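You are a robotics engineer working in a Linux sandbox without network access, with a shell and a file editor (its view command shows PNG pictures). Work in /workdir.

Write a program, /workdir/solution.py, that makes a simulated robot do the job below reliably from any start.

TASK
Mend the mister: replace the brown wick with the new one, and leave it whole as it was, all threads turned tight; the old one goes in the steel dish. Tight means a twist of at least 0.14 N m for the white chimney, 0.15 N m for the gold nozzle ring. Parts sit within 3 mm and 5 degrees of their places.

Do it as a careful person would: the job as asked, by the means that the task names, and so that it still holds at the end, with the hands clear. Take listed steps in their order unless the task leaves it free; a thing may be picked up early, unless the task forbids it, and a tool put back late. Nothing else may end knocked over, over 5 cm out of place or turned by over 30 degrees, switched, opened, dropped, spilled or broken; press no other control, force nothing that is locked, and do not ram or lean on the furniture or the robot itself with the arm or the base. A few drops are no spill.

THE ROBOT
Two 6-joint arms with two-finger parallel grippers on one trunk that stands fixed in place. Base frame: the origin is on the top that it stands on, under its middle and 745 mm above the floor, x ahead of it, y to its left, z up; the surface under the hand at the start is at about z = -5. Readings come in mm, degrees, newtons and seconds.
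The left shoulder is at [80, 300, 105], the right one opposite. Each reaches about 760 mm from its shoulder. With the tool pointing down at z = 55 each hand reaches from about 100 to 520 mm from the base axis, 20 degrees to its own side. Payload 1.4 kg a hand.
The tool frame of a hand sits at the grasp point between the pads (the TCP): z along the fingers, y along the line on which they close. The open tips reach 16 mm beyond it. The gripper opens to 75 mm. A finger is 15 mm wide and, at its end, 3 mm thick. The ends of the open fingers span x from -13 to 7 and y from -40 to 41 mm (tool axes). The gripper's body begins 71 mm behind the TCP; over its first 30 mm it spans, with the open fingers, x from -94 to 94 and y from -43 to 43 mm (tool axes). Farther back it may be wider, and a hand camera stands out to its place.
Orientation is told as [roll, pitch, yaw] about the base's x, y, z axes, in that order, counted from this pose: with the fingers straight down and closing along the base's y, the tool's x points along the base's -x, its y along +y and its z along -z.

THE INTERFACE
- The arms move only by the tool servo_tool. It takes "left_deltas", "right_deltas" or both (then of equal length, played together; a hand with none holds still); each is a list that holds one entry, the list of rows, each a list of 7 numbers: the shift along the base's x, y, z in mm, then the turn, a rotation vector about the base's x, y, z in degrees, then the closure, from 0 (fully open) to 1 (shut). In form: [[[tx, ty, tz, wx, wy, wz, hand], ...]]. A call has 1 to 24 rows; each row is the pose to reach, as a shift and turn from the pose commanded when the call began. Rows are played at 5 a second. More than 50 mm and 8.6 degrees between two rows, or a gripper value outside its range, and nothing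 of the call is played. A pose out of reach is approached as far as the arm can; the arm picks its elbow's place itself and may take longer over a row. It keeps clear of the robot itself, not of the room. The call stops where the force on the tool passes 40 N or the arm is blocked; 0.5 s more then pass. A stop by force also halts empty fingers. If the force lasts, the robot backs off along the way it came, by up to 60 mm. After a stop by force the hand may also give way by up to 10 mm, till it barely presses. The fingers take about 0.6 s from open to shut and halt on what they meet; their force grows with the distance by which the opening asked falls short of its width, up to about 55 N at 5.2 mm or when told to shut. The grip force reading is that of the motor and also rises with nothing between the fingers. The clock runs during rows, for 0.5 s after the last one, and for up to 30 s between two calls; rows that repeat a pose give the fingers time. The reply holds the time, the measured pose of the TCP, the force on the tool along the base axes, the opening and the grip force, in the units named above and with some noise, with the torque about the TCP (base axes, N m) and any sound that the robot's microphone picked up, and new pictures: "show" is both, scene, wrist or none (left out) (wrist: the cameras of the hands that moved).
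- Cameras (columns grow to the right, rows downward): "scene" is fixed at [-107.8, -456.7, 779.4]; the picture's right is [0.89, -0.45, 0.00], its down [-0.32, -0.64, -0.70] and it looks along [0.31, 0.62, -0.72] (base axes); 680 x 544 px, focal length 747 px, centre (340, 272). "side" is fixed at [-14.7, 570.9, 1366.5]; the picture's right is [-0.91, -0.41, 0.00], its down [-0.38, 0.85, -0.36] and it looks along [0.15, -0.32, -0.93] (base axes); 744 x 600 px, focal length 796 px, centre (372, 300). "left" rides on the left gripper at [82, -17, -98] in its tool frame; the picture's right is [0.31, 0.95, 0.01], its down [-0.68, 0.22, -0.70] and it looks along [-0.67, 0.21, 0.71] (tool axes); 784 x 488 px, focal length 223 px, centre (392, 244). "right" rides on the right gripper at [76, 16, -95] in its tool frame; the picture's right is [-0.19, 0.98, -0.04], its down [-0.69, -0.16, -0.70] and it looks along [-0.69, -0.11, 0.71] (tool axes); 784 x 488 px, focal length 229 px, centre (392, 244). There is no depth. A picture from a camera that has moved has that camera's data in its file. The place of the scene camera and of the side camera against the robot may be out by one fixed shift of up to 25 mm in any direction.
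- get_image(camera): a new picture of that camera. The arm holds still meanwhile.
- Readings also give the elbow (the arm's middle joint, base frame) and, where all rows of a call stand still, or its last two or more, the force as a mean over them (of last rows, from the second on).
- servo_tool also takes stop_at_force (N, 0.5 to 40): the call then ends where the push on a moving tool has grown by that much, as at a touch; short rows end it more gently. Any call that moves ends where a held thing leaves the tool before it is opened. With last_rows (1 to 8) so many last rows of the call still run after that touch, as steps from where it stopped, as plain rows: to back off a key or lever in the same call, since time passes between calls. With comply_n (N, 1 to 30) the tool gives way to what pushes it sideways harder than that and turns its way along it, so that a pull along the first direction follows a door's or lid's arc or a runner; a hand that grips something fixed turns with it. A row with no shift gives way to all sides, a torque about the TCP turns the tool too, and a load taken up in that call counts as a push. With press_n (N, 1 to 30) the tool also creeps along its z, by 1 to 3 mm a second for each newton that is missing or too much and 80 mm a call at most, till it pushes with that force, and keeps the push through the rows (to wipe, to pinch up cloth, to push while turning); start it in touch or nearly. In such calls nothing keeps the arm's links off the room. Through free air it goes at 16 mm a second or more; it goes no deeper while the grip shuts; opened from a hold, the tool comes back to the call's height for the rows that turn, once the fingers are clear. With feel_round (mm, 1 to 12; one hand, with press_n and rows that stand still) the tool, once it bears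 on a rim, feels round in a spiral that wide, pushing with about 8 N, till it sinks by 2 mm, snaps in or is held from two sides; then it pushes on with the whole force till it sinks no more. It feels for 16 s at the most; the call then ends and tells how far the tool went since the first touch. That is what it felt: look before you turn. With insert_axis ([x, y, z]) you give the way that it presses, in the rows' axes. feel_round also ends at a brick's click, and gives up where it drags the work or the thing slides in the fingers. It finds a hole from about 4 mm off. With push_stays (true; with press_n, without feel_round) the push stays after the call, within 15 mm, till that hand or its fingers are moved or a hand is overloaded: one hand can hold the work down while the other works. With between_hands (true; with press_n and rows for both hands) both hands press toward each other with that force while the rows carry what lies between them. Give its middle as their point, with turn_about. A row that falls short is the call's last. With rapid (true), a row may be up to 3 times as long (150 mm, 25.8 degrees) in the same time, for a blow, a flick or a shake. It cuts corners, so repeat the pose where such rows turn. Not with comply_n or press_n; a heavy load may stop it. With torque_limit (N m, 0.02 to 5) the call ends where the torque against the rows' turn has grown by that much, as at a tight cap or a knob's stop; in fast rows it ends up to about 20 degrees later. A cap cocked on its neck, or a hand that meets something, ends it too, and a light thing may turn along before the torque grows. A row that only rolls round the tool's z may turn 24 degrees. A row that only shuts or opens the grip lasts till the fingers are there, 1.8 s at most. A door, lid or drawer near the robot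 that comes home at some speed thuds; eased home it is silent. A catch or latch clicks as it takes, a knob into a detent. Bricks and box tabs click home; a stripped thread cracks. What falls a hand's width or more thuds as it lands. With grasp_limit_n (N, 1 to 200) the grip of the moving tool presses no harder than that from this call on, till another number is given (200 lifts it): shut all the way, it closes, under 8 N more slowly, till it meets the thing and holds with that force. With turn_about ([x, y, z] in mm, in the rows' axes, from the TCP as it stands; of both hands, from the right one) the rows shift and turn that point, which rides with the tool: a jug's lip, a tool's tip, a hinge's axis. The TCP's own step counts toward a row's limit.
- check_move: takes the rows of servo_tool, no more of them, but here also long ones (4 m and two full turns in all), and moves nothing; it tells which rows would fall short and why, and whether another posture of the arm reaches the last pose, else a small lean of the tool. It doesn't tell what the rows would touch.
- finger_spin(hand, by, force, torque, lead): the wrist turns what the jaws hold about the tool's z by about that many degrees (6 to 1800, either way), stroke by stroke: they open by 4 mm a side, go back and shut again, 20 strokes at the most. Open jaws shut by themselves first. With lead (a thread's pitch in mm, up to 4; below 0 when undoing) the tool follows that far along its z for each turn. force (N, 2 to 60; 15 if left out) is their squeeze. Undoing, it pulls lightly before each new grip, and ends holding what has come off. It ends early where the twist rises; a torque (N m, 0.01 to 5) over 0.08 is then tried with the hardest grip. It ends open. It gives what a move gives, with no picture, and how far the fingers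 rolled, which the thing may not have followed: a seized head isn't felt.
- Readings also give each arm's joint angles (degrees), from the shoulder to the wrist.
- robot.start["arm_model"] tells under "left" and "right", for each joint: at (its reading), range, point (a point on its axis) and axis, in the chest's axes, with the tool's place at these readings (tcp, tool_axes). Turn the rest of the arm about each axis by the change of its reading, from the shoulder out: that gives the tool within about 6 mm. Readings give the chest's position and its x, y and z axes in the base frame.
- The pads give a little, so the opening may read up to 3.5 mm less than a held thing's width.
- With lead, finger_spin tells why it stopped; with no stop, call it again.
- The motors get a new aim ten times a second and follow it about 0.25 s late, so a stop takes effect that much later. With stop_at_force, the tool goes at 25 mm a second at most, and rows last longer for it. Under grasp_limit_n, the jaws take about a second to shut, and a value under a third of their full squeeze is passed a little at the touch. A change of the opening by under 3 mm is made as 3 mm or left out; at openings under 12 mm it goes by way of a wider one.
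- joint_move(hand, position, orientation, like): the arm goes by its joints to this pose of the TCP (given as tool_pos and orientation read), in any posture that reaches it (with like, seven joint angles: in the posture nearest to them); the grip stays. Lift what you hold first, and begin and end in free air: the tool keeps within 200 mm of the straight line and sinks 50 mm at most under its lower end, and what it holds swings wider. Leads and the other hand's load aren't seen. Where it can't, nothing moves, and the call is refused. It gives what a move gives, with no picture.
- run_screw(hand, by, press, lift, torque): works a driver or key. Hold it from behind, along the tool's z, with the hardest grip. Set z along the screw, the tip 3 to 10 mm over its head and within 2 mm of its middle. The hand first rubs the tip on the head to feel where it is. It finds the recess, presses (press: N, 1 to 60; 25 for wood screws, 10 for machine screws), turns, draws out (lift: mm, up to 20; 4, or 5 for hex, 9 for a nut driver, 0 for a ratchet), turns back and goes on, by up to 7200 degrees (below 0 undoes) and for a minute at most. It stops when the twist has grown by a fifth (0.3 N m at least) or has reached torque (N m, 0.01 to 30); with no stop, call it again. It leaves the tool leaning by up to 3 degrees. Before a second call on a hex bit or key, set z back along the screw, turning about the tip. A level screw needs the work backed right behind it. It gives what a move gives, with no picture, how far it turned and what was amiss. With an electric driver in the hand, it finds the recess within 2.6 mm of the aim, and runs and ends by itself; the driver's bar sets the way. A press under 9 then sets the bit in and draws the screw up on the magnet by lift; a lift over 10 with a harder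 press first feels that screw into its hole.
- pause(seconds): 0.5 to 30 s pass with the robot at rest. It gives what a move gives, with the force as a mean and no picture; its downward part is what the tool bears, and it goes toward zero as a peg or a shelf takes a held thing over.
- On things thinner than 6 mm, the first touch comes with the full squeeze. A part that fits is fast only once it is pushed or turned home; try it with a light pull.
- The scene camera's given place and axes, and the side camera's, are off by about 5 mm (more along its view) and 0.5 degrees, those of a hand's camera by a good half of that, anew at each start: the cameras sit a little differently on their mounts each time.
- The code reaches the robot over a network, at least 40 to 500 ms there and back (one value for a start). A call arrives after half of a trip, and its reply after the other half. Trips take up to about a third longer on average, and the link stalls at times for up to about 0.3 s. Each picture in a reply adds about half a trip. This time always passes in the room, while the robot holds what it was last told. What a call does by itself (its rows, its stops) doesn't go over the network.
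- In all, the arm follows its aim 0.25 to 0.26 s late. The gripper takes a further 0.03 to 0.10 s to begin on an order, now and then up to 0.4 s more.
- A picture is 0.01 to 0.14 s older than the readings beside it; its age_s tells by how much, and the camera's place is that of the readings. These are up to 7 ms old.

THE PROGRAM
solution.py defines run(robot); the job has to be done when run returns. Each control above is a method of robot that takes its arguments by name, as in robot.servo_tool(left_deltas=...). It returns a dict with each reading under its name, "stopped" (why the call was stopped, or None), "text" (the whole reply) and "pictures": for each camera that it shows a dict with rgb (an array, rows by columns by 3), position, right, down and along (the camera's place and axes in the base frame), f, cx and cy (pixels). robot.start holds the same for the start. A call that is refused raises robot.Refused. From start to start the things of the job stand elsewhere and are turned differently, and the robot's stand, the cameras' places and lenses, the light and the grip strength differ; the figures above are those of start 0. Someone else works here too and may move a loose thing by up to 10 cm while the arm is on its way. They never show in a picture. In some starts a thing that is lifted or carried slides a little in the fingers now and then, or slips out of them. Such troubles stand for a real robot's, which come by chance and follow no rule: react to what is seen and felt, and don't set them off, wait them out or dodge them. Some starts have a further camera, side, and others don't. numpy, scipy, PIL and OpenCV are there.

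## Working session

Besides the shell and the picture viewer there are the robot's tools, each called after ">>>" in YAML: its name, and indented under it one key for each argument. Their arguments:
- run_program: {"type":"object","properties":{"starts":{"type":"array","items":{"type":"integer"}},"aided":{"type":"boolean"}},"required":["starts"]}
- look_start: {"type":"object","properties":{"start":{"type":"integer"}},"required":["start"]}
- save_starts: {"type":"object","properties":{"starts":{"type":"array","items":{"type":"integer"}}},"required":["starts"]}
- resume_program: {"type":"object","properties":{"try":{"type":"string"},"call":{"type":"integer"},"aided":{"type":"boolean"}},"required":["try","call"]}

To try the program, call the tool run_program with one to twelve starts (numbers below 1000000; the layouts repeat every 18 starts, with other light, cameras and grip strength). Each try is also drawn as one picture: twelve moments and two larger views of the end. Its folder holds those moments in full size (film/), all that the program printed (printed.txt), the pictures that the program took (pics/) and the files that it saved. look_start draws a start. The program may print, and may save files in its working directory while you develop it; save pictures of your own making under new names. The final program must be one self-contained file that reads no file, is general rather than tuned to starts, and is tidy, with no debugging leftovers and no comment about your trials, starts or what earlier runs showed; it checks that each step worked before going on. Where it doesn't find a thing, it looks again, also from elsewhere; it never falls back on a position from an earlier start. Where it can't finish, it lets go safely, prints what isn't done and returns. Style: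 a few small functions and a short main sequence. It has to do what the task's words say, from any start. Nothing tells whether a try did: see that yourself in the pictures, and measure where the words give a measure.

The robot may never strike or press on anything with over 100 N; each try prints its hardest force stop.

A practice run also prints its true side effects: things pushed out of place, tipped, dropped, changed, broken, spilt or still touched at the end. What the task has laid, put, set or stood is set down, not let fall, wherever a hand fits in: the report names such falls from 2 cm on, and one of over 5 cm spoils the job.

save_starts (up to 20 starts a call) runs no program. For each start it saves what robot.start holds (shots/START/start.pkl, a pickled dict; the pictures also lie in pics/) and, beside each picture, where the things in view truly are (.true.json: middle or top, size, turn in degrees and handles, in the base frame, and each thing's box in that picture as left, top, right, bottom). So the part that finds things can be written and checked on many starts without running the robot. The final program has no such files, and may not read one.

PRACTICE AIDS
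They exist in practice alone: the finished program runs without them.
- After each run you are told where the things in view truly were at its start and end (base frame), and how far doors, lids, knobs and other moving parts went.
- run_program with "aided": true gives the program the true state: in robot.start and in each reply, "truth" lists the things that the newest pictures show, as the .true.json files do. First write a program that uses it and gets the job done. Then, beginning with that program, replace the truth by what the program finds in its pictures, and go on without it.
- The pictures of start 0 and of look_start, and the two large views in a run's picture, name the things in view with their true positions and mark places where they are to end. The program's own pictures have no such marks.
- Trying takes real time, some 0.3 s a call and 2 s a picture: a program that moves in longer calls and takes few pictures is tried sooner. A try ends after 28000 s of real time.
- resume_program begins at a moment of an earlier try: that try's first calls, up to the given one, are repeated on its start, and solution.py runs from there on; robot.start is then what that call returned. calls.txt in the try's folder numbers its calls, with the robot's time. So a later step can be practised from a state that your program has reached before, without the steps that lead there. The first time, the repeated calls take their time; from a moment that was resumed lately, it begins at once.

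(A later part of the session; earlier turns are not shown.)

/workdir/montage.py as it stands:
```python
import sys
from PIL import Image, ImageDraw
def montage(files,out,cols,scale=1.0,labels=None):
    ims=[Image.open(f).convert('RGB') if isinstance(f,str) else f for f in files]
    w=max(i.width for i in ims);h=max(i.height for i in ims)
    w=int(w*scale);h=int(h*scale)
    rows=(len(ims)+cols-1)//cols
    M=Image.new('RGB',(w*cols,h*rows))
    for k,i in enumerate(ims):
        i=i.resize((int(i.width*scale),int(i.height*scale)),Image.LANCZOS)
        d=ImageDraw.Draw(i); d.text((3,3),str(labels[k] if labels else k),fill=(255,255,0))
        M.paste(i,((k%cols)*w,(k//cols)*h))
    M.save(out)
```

View /workdir/m1.png

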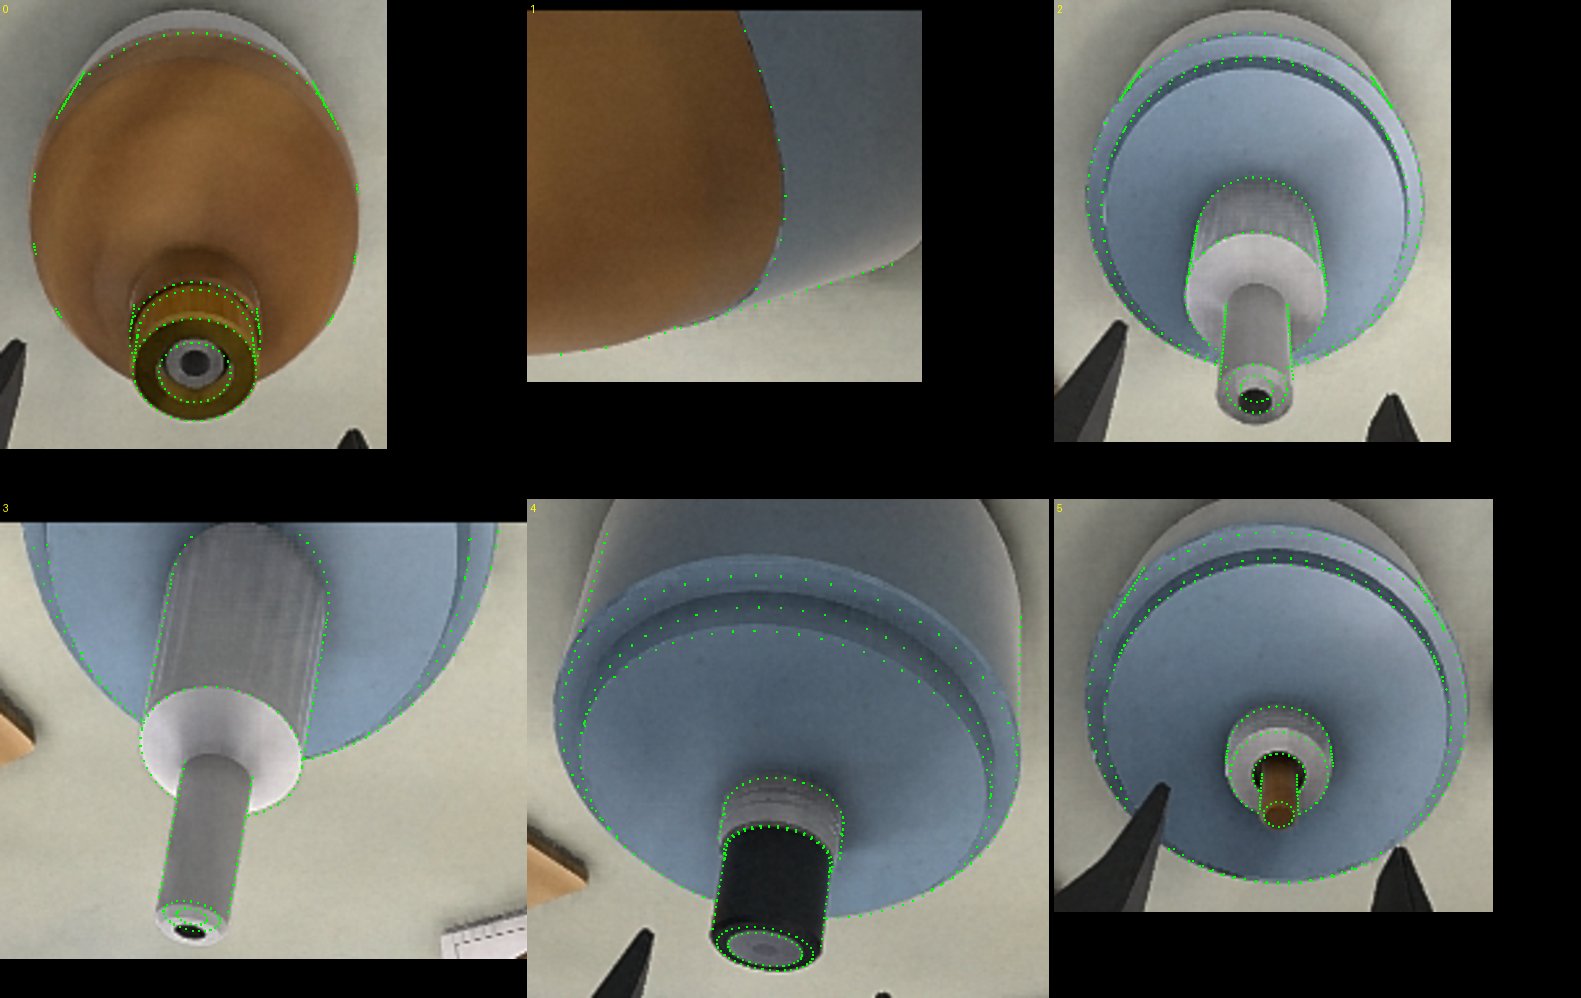

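```bash
cd /workdir; ls; cat build.py; cat src/a_head.py src/b_shapes.py
```

```text
build.py
dev_edges.py
dev_fingers.py
dev_prof.py
exp
fr.py
kin.py
layouts.txt
m1.png
m2.png
m3.png
montage.py
pics
pr.py
runs
shots
sol.py
solution.py
src
start0
viz.py
import glob,sys
src=''.join(open(f).read() for f in sorted(glob.glob('/workdir/src/*.py'))).rstrip()+'\n'
open('/workdir/sol.py','w').write(src)
if len(sys.argv)>1:
    extra=''.join('\n\n'+open(f).read() for f in sys.argv[1:] if f!='final')
    open('/workdir/solution.py','w').write(src+extra)
"""Change the wick of the oil mister.

The mister is taken apart (ring, cover, chimney, mist head, wick), the parts are stood on the
table, the wicks are swapped and everything is put back. Each round part is found by fitting
its outline to the hand camera's picture. Lengths are in mm, angles in degrees.
"""
from dataclasses import dataclass, replace

import cv2
import numpy as np
from scipy.spatial.transform import Rotation

UP = np.array([0.0, 0.0, 1.0])
DOWN = np.diag([-1.0, 1.0, -1.0])


class Failed(Exception):
    """A step could not be done."""


def unit(v):
    return v / np.maximum(np.linalg.norm(v, axis=-1, keepdims=True), 1e-9)


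def rot(vector):
    return Rotation.from_rotvec(np.asarray(vector, float), degrees=True).as_matrix()


def rotvec(matrix):
    return Rotation.from_matrix(matrix).as_rotvec(degrees=True)


def angle(a, b):
    return np.degrees(np.arctan2(np.linalg.norm(np.cross(a, b)), np.dot(a, b)))


def swing(a, b):
    """The shortest rotation that takes direction a to direction b."""
    return rot(unit(np.cross(a, b)) * angle(a, b))


def heading(degrees):
    return rot(UP * degrees)[:, 0]


def grid(*axes):
    return np.stack(np.meshgrid(*axes, indexing="ij"), -1).reshape(-1, len(axes))


# ---------------------------------------------------------------- shapes

@dataclass(frozen=True)
class Shape:
    """A turned part at scale 1: (radius, height) along its outside, then inward over its top.

    Heights are those in the assembled mister, so assembled parts share one origin.
    """
    name: str
    profile: tuple
    rims: tuple  # the corners of the profile that show as lines

    @property
    def foot(self):
        return self.profile[0][1]

    @property
    def top(self):
        return self.profile[-1][1]

    @property
    def radius(self):
        return max(r for r, _ in self.profile)


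TANK = Shape("tank", ((52.5, 0), (52.5, 44), (47.5, 44), (47.5, 49), (14.5, 49), (14.5, 58.5), (13, 60.1), (7, 60.1)), (1, 2, 3, 4, 6, 7))
WICK = Shape("wick", ((3.7, 11.3), (4.7, 12.3), (4.7, 76), (3.7, 77)), (0, 3))
HEAD = Shape("mist head", ((12.5, 60.1), (12.5, 81.5), (11, 83.3), (8.5, 83.3)), (0, 2, 3))
CHIMNEY = Shape("chimney", ((18.8, 48.9), (18.8, 88), (8, 90), (8, 124.5), (6.5, 126.3), (3.5, 126.3)), (0, 1, 4, 5))
COVER = Shape("cover", ((52.5, 44), (52.5, 54), (51.5, 62), (49, 71), (45, 80), (39, 88), (32, 95), (24, 100.5), (16.5, 104), (16.5, 117.05), (9, 117.05)), (0, 9, 10))
RING = Shape("nozzle ring", ((14.6, 117.05), (14.6, 130.2), (8.5, 130.2)), (0, 1, 2))

# Outline of an open finger in the tool frame, y counted from its pad.
FINGER = np.array([[-31.8, -0.15, -20], [-5.7, -0.15, 14.9], [6.2, -0.15, 14.4], [6.2, 2.3, 14.4],
                   [6.8, 6.7, -13], [6.8, 16.5, -36]])


@dataclass
class Body:
    """One or more coaxial shapes at a pose."""
    shapes: tuple
    origin: np.ndarray
    axis: np.ndarray
    scale: float

    def at(self, height):
        return self.origin + self.axis * self.scale * height

    def placed(self, height, point, axis=None):
        """The same body with the given height of its axis at the given point."""
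        axis = self.axis if axis is None else axis
        return replace(self, origin=point - axis * self.scale * height, axis=axis)

    def moved(self, turn, shift):
        return replace(self, origin=turn @ self.origin + shift, axis=turn @ self.axis)

    def local(self, points):
        """Radius and height of points, at scale 1."""
        d = (points - self.origin) / self.scale
        z = d @ self.axis
        return np.sqrt(np.maximum((d * d).sum(-1) - z * z, 0)), z

    def holds(self, points, margin=-0.3):
        r, z = self.local(points)
        inside = np.zeros(z.shape, bool)
        for shape in self.shapes:
            rs, zs = np.array(shape.profile).T
            inside |= r < np.interp(z, zs + 1e-4 * np.arange(len(zs)), rs, left=-99, right=-99) + margin
        return inside

    def outline(self, eye, step=1.5):
        """Points on the rims and flanks as seen from eye, with their tangents."""
        (far,), (high,) = self.local(eye[None])
        u = unit(eye - self.at(high) + 1e-6)
        v = np.cross(self.axis, u)
        rows = []
        for shape in self.shapes:
            corners = np.array(shape.profile, float)
            for r, z in corners[list(shape.rims)]:
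                n = int(2 * np.pi * r / (step * (1 + r / 30))) + 4
                rows.append(np.c_[np.full(n, r), np.full(n, z), (np.arange(n) + 0.5) * 2 * np.pi / n])
            for a, b in zip(corners, corners[1:]):
                if b[1] - a[1] < 2.5:
                    continue
                n = int(np.linalg.norm(b - a) / step / (1 + a[0] / 60)) + 1
                r, z = (a + (b - a) * (np.arange(n)[:, None] + 0.5) / n).T
                cos = (r + (b[0] - a[0]) / (b[1] - a[1]) * (high - z)) / max(far, 1e-6)
                for side in (1, -1):
                    rows.append(np.c_[r, z, side * np.arccos(np.clip(cos, -1, 1))][np.abs(cos) < 1])
        r, z, t = np.vstack(rows).T[:, :, None]
        points = self.origin + self.scale * (r * (np.cos(t) * u + np.sin(t) * v) + z * self.axis)
        return points, np.cos(t) * v - np.sin(t) * u
```

```bash
cd /workdir; cat src/c_vision.py; cat dev_prof.py; cat viz.py; cat kin.py
```

```text
# ---------------------------------------------------------------- pictures and outline fitting

class View:
    """A picture with its camera. Pixels marked in `hidden` are left out of every fit."""

    def __init__(self, picture):
        self.rgb = np.asarray(picture["rgb"], np.float32)
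        self.eye = np.array(picture["position"], float)
        self.axes = np.array([picture[k] for k in ("right", "down", "along")], float)
        self.f, self.centre = picture["f"], np.array([picture["cx"], picture["cy"]]) - 0.5
        self.tone = cv2.GaussianBlur(np.log(self.rgb + 25), (0, 0), 0.6)
        self.hidden = np.zeros(self.rgb.shape[:2], np.uint8)
        self.maps = {}

    def project(self, points):
        d = (points - self.eye) @ self.axes.T
        return self.centre + self.f * d[..., :2] / np.maximum(d[..., 2:], 1e-3)

    def ground(self, uv, z):
        """Where the rays through pixels meet the level z."""
        uv = (np.asarray(uv, float) - self.centre) / self.f
        ray = uv @ self.axes[:2] + self.axes[2]
        return self.eye + ray * (z - self.eye[2]) / np.minimum(ray[..., 2:], -1e-3)

    def normals(self, points, tangents):
        t = unit(self.project(points + 0.05 * tangents) - self.project(points))
        return np.stack([t[..., 1], -t[..., 0]], -1)

    def read(self, image, uv):
        """Nearest pixel values, and whether each pixel is in sight."""
        h, w = self.hidden.shape
        u, v = np.moveaxis(np.clip(uv + 0.5, 0, [w - 1, h - 1]).astype(np.int32), -1, 0)
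        return image[v, u], (u > 2) & (u < w - 3) & (v > 2) & (v < h - 3) & (self.hidden[v, u] == 0)

    def hide(self, points, grow=2):
        """Mark the convex hull of points as hidden."""
        points = points[(points - self.eye) @ self.axes[2] > 5]
        if len(points) > 2:
            hull = cv2.convexHull(np.clip(self.project(points), -9000, 9000).round().astype(np.int32))
            cv2.fillConvexPoly(self.hidden, hull, 1)
            cv2.polylines(self.hidden, [hull], True, 1, 2 * grow + 1)

    def edge_map(self, blur):
        """Edge strength (0 to 1) along the doubled angle of the gradient."""
        if blur not in self.maps:
            gx, gy = (cv2.Sobel(self.tone, cv2.CV_32F, *d, scale=1 / 8) for d in ((1, 0), (0, 1)))
            xx, yy, xy = (gx * gx).sum(2), (gy * gy).sum(2), (gx * gy).sum(2)
            floor = 4 * np.median(xx + yy) + 0.03 ** 2
            field = np.dstack([xx - yy, 2 * xy]) / (xx + yy + floor)[..., None]
            self.maps[blur] = cv2.GaussianBlur(field, (0, 0), blur)
        return self.maps[blur]

    def match(self, points, normals, blur):
        """Mean agreement of the picture's edges with sets of outline points (last axis but one)."""
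        field, seen = self.read(self.edge_map(blur), self.project(points))
        nx, ny = normals[..., 0], normals[..., 1]
        agree = field[..., 0] * (nx * nx - ny * ny) + field[..., 1] * 2 * nx * ny
        return (agree * seen).sum(-1) / np.maximum(seen.sum(-1), 0.6 * seen.shape[-1])

    def snap(self, uv, normals, reach, brighter=False):
        """Distance along each normal to the best edge within reach, and its strength."""
        t = np.arange(-reach - 1, reach + 1.01, 0.5)
        line = uv[:, None] + t[:, None] * normals[:, None]
        beside = (normals[:, ::-1] * [-1, 1])[:, None]
        values = sum(cv2.remap(self.tone, (line + k * beside).astype(np.float32), None, cv2.INTER_CUBIC,
                               borderMode=cv2.BORDER_REPLICATE) for k in (-1, 0, 1)) / 3
        slope = values[:, 2:] - values[:, :-2]
        g = np.maximum(slope.mean(2), 0) * 1.7 if brighter else np.linalg.norm(slope, axis=2)
        peak = (g[:, 1:-1] >= g[:, :-2]) & (g[:, 1:-1] > g[:, 2:])
        k = (peak * np.sqrt(g[:, 1:-1]) * np.exp(-0.5 * (t[2:-2] / reach) ** 2)).argmax(1)
        i = np.arange(len(uv))
        a, b, c = g[i, k], g[i, k + 1], g[i, k + 2]
        return t[k + 2] + 0.25 * np.clip((a - c) / np.minimum(a - 2 * b + c, -1e-9), -1, 1), b * peak[i, k]

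    def outline(self, body, others=(), step=1.5):
        """The part of a body's outline that neither it nor the others hide, with picture normals."""
        points, tangents = body.outline(self.eye, step)
        ray = points[:, None] + np.geomspace(1.5, 120, 26)[:, None] * unit(self.eye - points)[:, None]
        free = ~body.holds(ray).any(1)
        for other in others:
            free &= ~other.holds(ray, 1.0).any(1)
        return points[free], self.normals(points[free], tangents[free])

    def pull(self, points, normals, reach, brighter=False):
        """Per outline point in sight: pixels to its edge, weight, and pixels per mm of shift."""
        uv = self.project(points)
        seen = self.read(self.hidden, uv)[1]
        if seen.sum() < 8:
            return np.zeros((0, 3)), np.zeros(0), np.zeros(0), np.zeros((0, 3))
        points, normals, uv = points[seen], normals[seen], uv[seen]
        miss, strength = self.snap(uv, normals, reach, brighter)
        slope = np.stack([((self.project(points + 0.1 * e) - uv) * normals).sum(1) for e in np.eye(3)], 1)
        return points, miss, np.clip((strength - 0.015) / 0.08, 0, 1), 10 * slope


def robust_step(jacobian, miss, weight, reach, prior, offset):
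    """One step of reweighted least squares; `prior` rows pull `offset` towards zero."""
    step = np.zeros(jacobian.shape[1])
    for _ in range(4):
        w = weight / (1 + ((miss - jacobian @ step) / (0.15 + 0.25 * reach)) ** 2) ** 2
        info = jacobian.T * w @ jacobian + prior.T @ prior
        step = np.linalg.solve(info, jacobian.T * w @ miss - prior.T @ offset)
    return step


def refine(view, body, others=(), slack=(8, 8, 4), lean=3.0, pivot=None, reaches=(4, 3, 2, 1.5, 1.5)):
    """Fit a body's pose to a picture; returns it with the share of its outline found.

    slack (mm in x, y, z) and lean say how far the pivot and the axis may stray from the guess.
    """
    pivot = np.mean([(s.foot + s.top) / 2 for s in body.shapes]) if pivot is None else pivot
    guess, prior = body, np.diag(1 / np.r_[slack, [np.radians(lean)] * 3])
    for reach in reaches:
        points, miss, weight, slope = view.pull(*view.outline(body, others), reach)
        if len(points) == 0:
            return guess, 0.0
        centre = body.at(pivot)
        offset = prior @ np.r_[centre - guess.at(pivot), np.cross(guess.axis, body.axis)]
        step = robust_step(np.c_[slope, np.cross(points - centre, slope)], miss, weight, reach, prior, offset)
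        body = body.placed(pivot, centre + step[:3], rot(np.degrees(step[3:])) @ body.axis)
    return body, float(np.mean((np.abs(miss) < 0.9) * np.minimum(2 * weight, 1)))


def scan(view, body, radius, others=(), step=1.5, blur=1.2):
    """The best places for a body within radius of where it is, on its own level: (score, body)."""
    level = swing(UP, body.axis)[:, :2].T
    half = min(radius, 16 * step)
    fine = grid(*[np.arange(-half, half + 0.01, step)] * 2) @ level
    n = int(np.ceil((radius - half) / (2 * half)))
    found = []
    for patch in grid(*[np.arange(-n, n + 1) * 2 * half] * 2) @ level:
        there = replace(body, origin=body.origin + patch)
        points, normals = view.outline(there, others, max(2.0, step))
        if len(points) > 8:
            score = view.match(points + fine[:, None], normals, blur)
            found.append((score.max(), replace(there, origin=there.origin + fine[score.argmax()])))
    return sorted(found, key=lambda f: -f[0])


def finger_outline(width):
    points, tangents = [], []
    for side in (1, -1):
        corners = (FINGER + [0, width / 2, 0]) * [1, side, 1]
        for a, b, n in zip(corners, corners[1:], (12, 4, 2, 10, 10)):
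            points.append(a + (b - a) * np.linspace(0, 1, n + 2)[1:-1, None])
            tangents.append(np.tile(side * unit(b - a), (n, 1)))
    return np.vstack(points), np.vstack(tangents)


def mount_error(view, tool, turn, width):
    """How far a hand camera sits from its given place (tool axes), from its open fingers."""
    points, tangents = finger_outline(width)
    points, tangents = points @ turn.T + tool, tangents @ turn.T
    normals = view.normals(points, tangents)
    shifts = grid(*[np.arange(-9, 9.1, 1.5)] * 3)
    uv = view.project(points + shifts[:, None])
    grey = view.tone.mean(2)
    contrast = view.read(grey, uv + 2 * normals)[0] - view.read(grey, uv - 2 * normals)[0]
    shift = shifts[np.minimum(contrast, 0.4).mean(1).argmax()]
    for reach in (4, 3, 2, 1.5):
        _, miss, weight, slope = view.pull(points + shift, normals, reach, brighter=True)
        shift = shift + robust_step(slope, miss, weight, reach, np.eye(3) / 8, shift / 8)
    return -shift @ turn


def hide_hand(view, tool, turn, width):
    back = [[-27, 6.7, -13], [-27, 0, -13], [6.8, 0, -13]]
    tip = np.vstack([FINGER[1:5], [[-5.7, 2.3, 14.9]], back])
    root = np.vstack([FINGER[4:5], back, grid([-70, 8], [0, 30], [-56])])
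    for piece in (tip, root):
        for side in (1, -1):
            view.hide((piece + [0, width / 2, 0]) * [1, side, 1] @ turn.T + tool)
    view.hide(grid([-90, 5], [-75, 75], [-58, -130]) @ turn.T + tool)


from viz import *
import sol
from sol import *
def wrist(c,side,mount):
    v=View(c); p,R=toolpose(c['read'],side); v.eye=v.eye+R@mount; hide_hand(v,p,R,c['read'][side+'_width']); return v
def getmount(start,side):
    st=pickle.load(open(f'shots/{start}/start.pkl','rb')); p,R=toolpose(st,side)
    return mount_error(View(st['pictures'][side]),p,R,st[side+'_width'])
NAME={'mister tank':TANK,'wooden cover':COVER,'gold nozzle ring':RING,'white chimney':CHIMNEY,'black mist head':HEAD,'brown wick':WICK,'new wick':WICK}
def tbody(t,shapes,s=1.0):
    sh=NAME[t['name']]; return Body(shapes,np.zeros(3),UP,s).placed((sh.foot+sh.top)/2,np.array(t['centre']))
def draw(c,v,bodies,k=3,pad=12):
    U=[]
    for b in bodies:
        P,_=v.outline(b,[o for o in bodies if o is not b]);uv=v.project(P);U.append(uv[v.read(v.hidden,uv)[1]])
    A=np.vstack(U);lo=A.min(0)-pad;hi=A.max(0)+pad
    return crop(c,(*lo,*hi),k,U)
if __name__=='__main__':
    m=getmount(0,'left');print(m)
    P4=pics('runs/004_start0','left');P6=pics('runs/006_start0','left');P2=pics('runs/002_start0','left')
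    ims=[]
    for c,sh in ((P2[3],(TANK,COVER,RING)),(P4[3],(TANK,COVER,CHIMNEY)),(P4[16],(TANK,CHIMNEY)),(P4[14],(TANK,CHIMNEY)),(P6[5],(TANK,HEAD)),(P6[16],(TANK,WICK))):
        v=wrist(c,'left',m);b=tbody(c['truth']['mister tank'],sh)
        b1=scan(v,b,12)[0][1];b2,q=refine(v,b1);print(q,b2.at(60)-b.at(60),b2.axis)
        ims.append(draw(c,v,[b2],2.6))
    montage(ims,'m1.png',3)
import numpy as np, pickle, cv2
from PIL import Image, ImageDraw
from montage import montage
from scipy.spatial.transform import Rotation as Rot
np.set_printoptions(precision=2,suppress=True,linewidth=200)
def proj(c,P):
    d=np.atleast_2d(P)-c['position']; z=d@np.array(c['along'])
    return np.c_[c['cx']+c['f']*(d@np.array(c['right']))/z,c['cy']+c['f']*(d@np.array(c['down']))/z]
def circle(c,r,n=60):
    a=np.linspace(0,2*np.pi,n); return np.c_[c[0]+r*np.cos(a),c[1]+r*np.sin(a),np.full(n,c[2])]
def crop(c,box,k=4,curves=(),gain=1.5):
    x0,y0,x1,y1=map(int,box)
    im=Image.fromarray(np.clip(c['rgb']*float(gain),0,255).astype(np.uint8)).crop((x0,y0,x1,y1)).resize((int((x1-x0)*k),int((y1-y0)*k)),Image.BICUBIC)
    d=ImageDraw.Draw(im)
    for uv in curves:
        for u,v in uv:
            x,y=(u+.5-x0)*k,(v+.5-y0)*k; d.ellipse((x-.6,y-.6,x+.6,y+.6),fill=(0,255,0))
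    return im
def pics(run,cam=None):
    L=pickle.load(open(f'{run}/log.pkl','rb')); out=[];last=None
    for i,(n,k,r) in enumerate(L):
        if 'left_tool_pos' in r: last=r
        for cn,c in r.get('pictures',{}).items():
            if cam is None or cn==cam: out.append(dict(c,i=i,name=cn,read=last,truth={t['name']:t for t in r.get('truth',[])}))
    return out
DOWN=np.diag([-1.,1,-1])
def toolpose(r,side): return np.array(r[side+'_tool_pos'],float),Rot.from_euler('xyz',r[side+'_orientation'],degrees=True).as_matrix()@DOWN
def intool(c,r,side):
    p,R=toolpose(r,side); d=dict(c)
    d['position']=R.T@(np.array(c['position'])-p)
    for k in ('right','down','along'): d[k]=R.T@np.array(c[k])
    return d
import numpy as np, pickle
from scipy.spatial.transform import Rotation as Rot
class Arm:
    def __init__(s,start,side):
        m=start['arm_model'][side]; k=[0,1,3,4,5,6]
        s.at=np.array(m['at'])[k]; s.rng=np.array(m['range'])[k]
        s.pt=np.array(m['point'])[k]+start['chest position']; s.ax=np.array(m['axis'])[k]
        s.ax/=np.linalg.norm(s.ax,axis=1)[:,None]
        s.tcp=np.array(m['tcp'])+start['chest position']; s.R=Rot.from_matrix(np.array(m['tool_axes']).T).as_matrix()
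    def fk(s,q,full=False):
        R=np.eye(3);t=np.zeros(3);P=[];A=[]
        for p,a,d in zip(s.pt,s.ax,np.radians(np.asarray(q)-s.at)):
            P.append(R@p+t);A.append(R@a)
            r=Rot.from_rotvec(a*d).as_matrix()
            t=t+R@(p-r@p);R=R@r
        if full: return R@s.tcp+t,R@s.R,np.array(P),np.array(A)
        return R@s.tcp+t,R@s.R
    def ik(s,p,R,q=None):
        q=np.array(s.at if q is None else q,float)
        for i in range(60):
            pp,RR,P,A=s.fk(q,True)
            e=np.r_[p-pp,200*Rot.from_matrix(R@RR.T).as_rotvec()]
            if np.abs(e).max()<0.05: break
            J=np.vstack([np.cross(A,pp-P).T,200*A.T])
            d=np.linalg.solve(J.T@J+100*np.eye(6),J.T@e)
            d*=min(1,0.3/np.abs(d).max())
            q=np.clip(q+np.degrees(d),s.rng[:,0],s.rng[:,1])
        return q,np.linalg.norm(e)
DOWN=np.diag([-1.,1,-1])
```

```bash
cd /workdir; cat exp/base.py; cat layouts.txt | head -80; ls runs
```

```text
import numpy as np, pickle, os, time
from scipy.spatial.transform import Rotation as Rot
np.set_printoptions(precision=2,suppress=True,linewidth=200)
DOWN=np.diag([-1.,1,-1])
def rotm(v): return Rot.from_rotvec(np.radians(v)).as_matrix()
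def rotv(R): return np.degrees(Rot.from_matrix(R).as_rotvec())
def ori(yaw,tilt=0,spin=0): return rotm([0,0,yaw])@rotm([0,-tilt,0])@rotm([0,0,spin])@DOWN
LOG=[]
class Hand:
    def __init__(s,robot,side):
        s.r=robot;s.side=side;s.last=robot.start;s.grip=0.0
        s.base=np.array([60,300 if side=='left' else -300,0.])
    def __getitem__(s,k): return np.array(s.last[s.side+'_'+k])
    @property
    def p(s): return s['tool_pos']
    @property
    def R(s): return Rot.from_euler('xyz',s['orientation'],degrees=True).as_matrix()@DOWN
    def az(s,p): return np.degrees(np.arctan2(p[1]-s.base[1],p[0]-s.base[0]))
    def call(s,name,**k):
        r=getattr(s.r,name)(**k)
        if s.side+'_tool_pos' in r: s.last=r
        LOG.append((name,k,r))
        return r
    def rep(s,tag=''):
        print(tag,'t',s.last['clock'],'p',s.p,'o',s['orientation'],'F',s['ft_force'],'T',s['ft_torque'],'w',s['width'],s['finger_force'],s.last['stopped'])
    def rows(s,rows,**k):
        return s.call('servo_tool',**{s.side+'_deltas':[[list(map(float,r)) for r in rows]]},**k)
    def rel(s,d,w=(0,0,0),step=25,astep=6,hold=0,**k):
        d=np.array(d,float);w=np.array(w,float)
        n=int(max(1,np.ceil(np.linalg.norm(d)/step),np.ceil(np.linalg.norm(w)/astep)))
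        while n>24-hold:
            s.rows([[*(d*i/n),*(w*i/n),s.grip] for i in range(1,21)],**k)
            d=d*(n-20)/n;w=w*(n-20)/n;n-=20
        return s.rows([[*(d*i/n),*(w*i/n),s.grip] for i in list(range(1,n+1))+[n]*hold],**k)
    def to(s,p,R=None,**k):
        return s.rel(np.array(p)-s.p,(0,0,0) if R is None else rotv(R@s.R.T),**k)
    def arc(s,p,R,step=30):
        p0,R0=s.p,s.R
        a0,a1=s.az(p0),s.az(p)
        r0,r1=np.hypot(*(p0-s.base)[:2]),np.hypot(*(np.array(p)-s.base)[:2])
        L0=rotm([0,0,-a0])@R0;L1=rotm([0,0,-a1])@R;w=rotv(L1@L0.T)
        n=int(max(1,np.ceil((abs(a1-a0)+np.linalg.norm(w))/7),np.ceil((np.linalg.norm([r1-r0,p[2]-p0[2]])+np.radians(abs(a1-a0))*max(r0,r1))/step)))
        P=[(s.base+rotm([0,0,a0+(a1-a0)*u])@[r0+(r1-r0)*u,0,p0[2]+(p[2]-p0[2])*u],rotm([0,0,a0+(a1-a0)*u])@rotm(w*u)@L0) for u in np.arange(1,n+1)/n]
        for i in range(0,n,24):
            r=s.rows([[*(q-p0),*rotv(Q@R0.T),s.grip] for q,Q in P[i:i+24]])
            p0,R0=P[min(i+23,n-1)]
        return r
    def setgrip(s,g,**k):
        s.grip=g
        return s.rows([[0,0,0,0,0,0,g]],**k)
    def pic(s,cam=None):
        return s.call('get_image',camera=cam or s.side)
def truth(r): return {t['name']:t for t in r.get('truth',[])}
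def run(robot):
    LOG.append(('start',{},robot.start))
    try: main(robot)
    finally: pickle.dump(LOG,open('log.pkl','wb'))
def extra(r):
    return ' | '.join(l for l in r['text'].split('\n') if not l.startswith(('left_','right_','chest','clock','left joints','right joints')))
def show(h,names=('tank','ring','cover','chimney','head','wick'),cam=None):
    T=truth(h.pic(cam))
    print('   TRUTH',[(n,t.get('centre'),t['yaw'],t.get('tilt')) for n,t in T.items() if any(k in n for k in names)])
    return T
def settle(h,p,R,n=4,tol=1.0):
    h.to(p,R)
    for i in range(n):
        e=np.array(p)-h.p
        if np.linalg.norm(e)<tol: break
        h.rel(e*0.7,rotv(R@h.R.T)*0.7)
    h.rep('settled')
def resume(robot,side,grip):
    h=Hand(robot,side);h.grip=grip;h.call('pause',seconds=0.5);h.rep('resumed');return h
def down(h,d,f=4,step=4):
    r=h.rel([0,0,-d],step=step,stop_at_force=f);h.rep('down');print('   ',extra(r));return r
def pol(h,az,r,z): return h.base+[r*np.cos(np.radians(az)),r*np.sin(np.radians(az)),z]
def turn(h,deg,dz=0,astep=10,**k):
    n=int(np.ceil(abs(deg)/astep)); z=-h.R[:,2]
    r=h.rows([[0,0,dz*i/n,*(z*deg*i/n),h.grip] for i in range(1,n+1)],**k);h.rep('turn %g'%deg);print('   ',extra(r));return r
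def align(h,name,xy,z=None,n=5,tol=0.8):
    for i in range(n):
        t=truth(h.pic())[name]; e=np.r_[np.array(xy)[:2]-t['centre'][:2],0 if z is None else z-t['centre'][2]]
        print('   align',e,t['tilt'])
        if np.linalg.norm(e)<tol+0.3: break
        h.rel(e*0.8)
def vturn(h,deg,dz=0,astep=10,**k):
    n=int(np.ceil(abs(deg)/astep))
    r=h.rows([[0,0,dz*i/n,0,0,deg*i/n,h.grip] for i in range(1,n+1)],**k);h.rep('turn %g'%deg);return r
def regrip(h,c,a,spin,z,g=0.3):
    h.setgrip(g);vturn(h,(a+spin-h['orientation'][2]+180)%360-180 if abs(spin)<5 else spin-((h['orientation'][2]-a+180)%360-180),astep=20)
    settle(h,np.r_[c[:2],z],ori(a,0,spin),n=2);h.setgrip(1);h.rep('shut')
0 [-107.8, -456.7, 779.4]
     mister tank [179.0, 45.0, 25.0] [105.0, 105.0, 60.0] -55.0 [-5.0, 55.0]
     new wick [131.0, -126.0, 36.0] [9.0, 9.0, 66.0] 101.0 [3.0, 69.0]
     wooden cover [179.0, 45.0, 76.0] [105.0, 105.0, 73.0] -55.0 [39.0, 112.0]
     white chimney [179.0, 45.0, 83.0] [38.0, 38.0, 78.0] -55.0 [44.0, 122.0]
     gold nozzle ring [179.0, 45.0, 119.0] [30.0, 29.0, 13.0] -55.0 [112.0, 126.0]
     mist dish [289.0, 498.0, -1.0] [143.0, 88.0] -84.0 None
     mister leaflet [515.0, 155.0, 128.0] [420.0, 193.0, 265.0] -93.0 [-5.0, 260.0]
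     steel dish [289.0, 498.0, 6.0] [160.0, 103.0, 21.0] -84.0 [-5.0, 16.0]
     wick stand [112.0, -118.0, 11.0] [85.0, 85.0, 31.0] -109.0 [-5.0, 26.0]
1 [-230.3, -241.5, 666.8]
     mister tank [295.0, 314.0, 31.0] [121.0, 121.0, 69.0] -177.0 [-4.0, 65.0]
     new wick [-22.0, 198.0, 44.0] [11.0, 11.0, 75.0] 163.0 [6.0, 81.0]
     wooden cover [295.0, 314.0, 89.0] [121.0, 121.0, 84.0] -178.0 [47.0, 131.0]
     white chimney [295.0, 314.0, 97.0] [43.0, 43.0, 89.0] -177.0 [52.0, 141.0]
     gold nozzle ring [295.0, 314.0, 138.0] [34.0, 33.0, 15.0] -177.0 [131.0, 146.0]
     mist dish [574.0, 295.0, 0.0] [129.0, 101.0] -151.0 None
     mister leaflet [351.0, -59.0, 129.0] [420.0, 193.0, 265.0] -151.0 [-4.0, 262.0]
     steel dish [574.0, 295.0, 7.0] [144.0, 119.0, 21.0] -151.0 [-4.0, 18.0]
2 [-1096.1, 304.9, 1503.7]
     mister tank [339.0, 163.0, 28.0] [110.0, 110.0, 63.0] -130.0 [-4.0, 59.0]
     new wick [207.0, 206.0, 39.0] [10.0, 10.0, 69.0] -117.0 [5.0, 74.0]
     wooden cover [339.0, 163.0, 80.0] [110.0, 110.0, 76.0] -130.0 [42.0, 119.0]
     white chimney [339.0, 163.0, 88.0] [39.0, 39.0, 81.0] -130.0 [47.0, 128.0]
     gold nozzle ring [339.0, 163.0, 125.0] [31.0, 30.0, 14.0] -130.0 [119.0, 132.0]
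     mist dish [746.0, 62.0, 0.0] [129.0, 92.0] 162.0 None
     mister leaflet [459.0, -159.0, 129.0] [420.0, 193.0, 265.0] 175.0 [-4.0, 262.0]
     wick stand [180.0, 214.0, 12.0] [88.0, 88.0, 32.0] -143.0 [-4.0, 29.0]
     steel dish [746.0, 62.0, 7.0] [145.0, 108.0, 22.0] 162.0 [-4.0, 19.0]
3 [-372.8, -465.0, 625.2]
     mister tank [202.0, 157.0, 32.0] [119.0, 119.0, 68.0] -68.0 [-2.0, 67.0]
     new wick [151.0, -194.0, 45.0] [11.0, 11.0, 75.0] 158.0 [8.0, 83.0]
     wooden cover [202.0, 157.0, 90.0] [119.0, 119.0, 83.0] -68.0 [48.0, 131.0]
     white chimney [202.0, 157.0, 98.0] [43.0, 43.0, 88.0] -68.0 [54.0, 142.0]
     gold nozzle ring [202.0, 157.0, 139.0] [34.0, 32.0, 15.0] -68.0 [131.0, 146.0]
     mist dish [171.0, 442.0, 3.0] [144.0, 90.0] -81.0 None
     mister leaflet [431.0, 157.0, 131.0] [420.0, 193.0, 265.0] -92.0 [-2.0, 264.0]
     steel dish [171.0, 442.0, 10.0] [162.0, 106.0, 23.0] -81.0 [-2.0, 21.0]
     wick stand [170.0, -186.0, 16.0] [96.0, 96.0, 35.0] -79.0 [-2.0, 34.0]
4 [-592.3, -447.5, 997.1]
     mister tank [140.0, -49.0, 30.0] [114.0, 114.0, 65.0] -86.0 [-2.0, 63.0]
     new wick [213.0, -210.0, 43.0] [10.0, 10.0, 71.0] -36.0 [7.0, 78.0]
     wooden cover [140.0, -49.0, 86.0] [114.0, 114.0, 79.0] -86.0 [46.0, 125.0]
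     white chimney [140.0, -49.0, 93.0] [41.0, 41.0, 84.0] -86.0 [51.0, 135.0]
     gold nozzle ring [140.0, -49.0, 132.0] [33.0, 31.0, 14.0] -86.0 [125.0, 140.0]
     mist dish [184.0, 400.0, 2.0] [138.0, 95.0] -99.0 None
     mister leaflet [487.0, 91.0, 130.0] [420.0, 193.0, 265.0] -101.0 [-2.0, 263.0]
     wick stand [198.0, -227.0, 15.0] [92.0, 92.0, 34.0] -95.0 [-2.0, 32.0]
     steel dish [184.0, 400.0, 8.0] [154.0, 111.0, 21.0] -99.0 [-2.0, 19.0]
5 [-71.0, 36.7, 620.4]
     mister tank [375.0, 241.0, 31.0] [109.0, 109.0, 63.0] 149.0 [0.0, 62.0]
     new wick [162.0, 167.0, 43.0] [10.0, 10.0, 68.0] -164.0 [9.0, 77.0]
     wooden cover [375.0, 241.0, 84.0] [109.0, 109.0, 76.0] 149.0 [46.0, 122.0]
     white chimney [375.0, 241.0, 91.0] [39.0, 39.0, 81.0] 149.0 [51.0, 131.0]
     gold nozzle ring [375.0, 241.0, 129.0] [31.0, 30.0, 14.0] 149.0 [122.0, 136.0]
     mist dish [735.0, 180.0, 4.0] [136.0, 89.0] 171.0 None
     mister leaflet [454.0, -116.0, 133.0] [420.0, 193.0, 265.0] 174.0 [0.0, 265.0]
     wick stand [150.0, 150.0, 16.0] [88.0, 88.0, 32.0] -160.0 [0.0, 32.0]
     steel dish [735.0, 180.0, 11.0] [152.0, 104.0, 22.0] 171.0 [0.0, 22.0]
6 [-499.4, -227.8, 1140.3]
     mister tank [152.0, 42.0, 27.0] [113.0, 113.0, 65.0] -130.0 [-6.0, 59.0]
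     new wick [36.0, -112.0, 39.0] [10.0, 10.0, 71.0] -177.0 [3.0, 74.0]
     wooden cover [152.0, 42.0, 81.0] [113.0, 113.0, 79.0] -130.0 [42.0, 120.0]
     white chimney [152.0, 42.0, 88.0] [40.0, 40.0, 83.0] -130.0 [47.0, 130.0]
     gold nozzle ring [152.0, 42.0, 127.0] [32.0, 31.0, 14.0] -130.0 [120.0, 134.0]
     mist dish [249.0, 414.0, -2.0] [125.0, 90.0] -106.0 None
     steel dish [249.0, 414.0, 5.0] [140.0, 106.0, 22.0] -106.0 [-6.0, 16.0]
     mister leaflet [472.0, 64.0, 127.0] [420.0, 193.0, 265.0] -113.0 [-6.0, 260.0]
     wick stand [50.0, -127.0, 11.0] [91.0, 91.0, 33.0] -86.0 [-6.0, 28.0]
7 [657.6, 737.8, 809.5]
     mister tank [349.0, 330.0, 31.0] [111.0, 111.0, 64.0] 177.0 [-1.0, 63.0]
     new wick [137.0, 166.0, 43.0] [10.0, 10.0, 70.0] -106.0 [8.0, 78.0]
     wooden cover [349.0, 330.0, 85.0] [111.0, 111.0, 78.0] 177.0 [46.0, 123.0]
     white chimney [349.0, 330.0, 92.0] [40.0, 40.0, 82.0] 177.0 [51.0, 133.0]
     gold nozzle ring [349.0, 330.0, 130.0] [32.0, 30.0, 14.0] 177.0 [123.0, 137.0]
     mist dish [647.0, 317.0, 3.0] [137.0, 90.0] -179.0 None
     mister leaflet [479.0, -58.0, 132.0] [420.0, 193.0, 265.0] -155.0 [-1.0, 264.0]
     steel dish [647.0, 317.0, 10.0] [153.0, 106.0, 21.0] -179.0 [-1.0, 20.0]
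     wick stand [132.0, 148.0, 15.0] [90.0, 90.0, 33.0] -135.0 [-1.0, 32.0]
8 [-94.8, -557.6, 674.0]
002_start0
003_start0
004_start0
005_start0
006_start0
007_start0
008_start0
009_start0
010_start0
```

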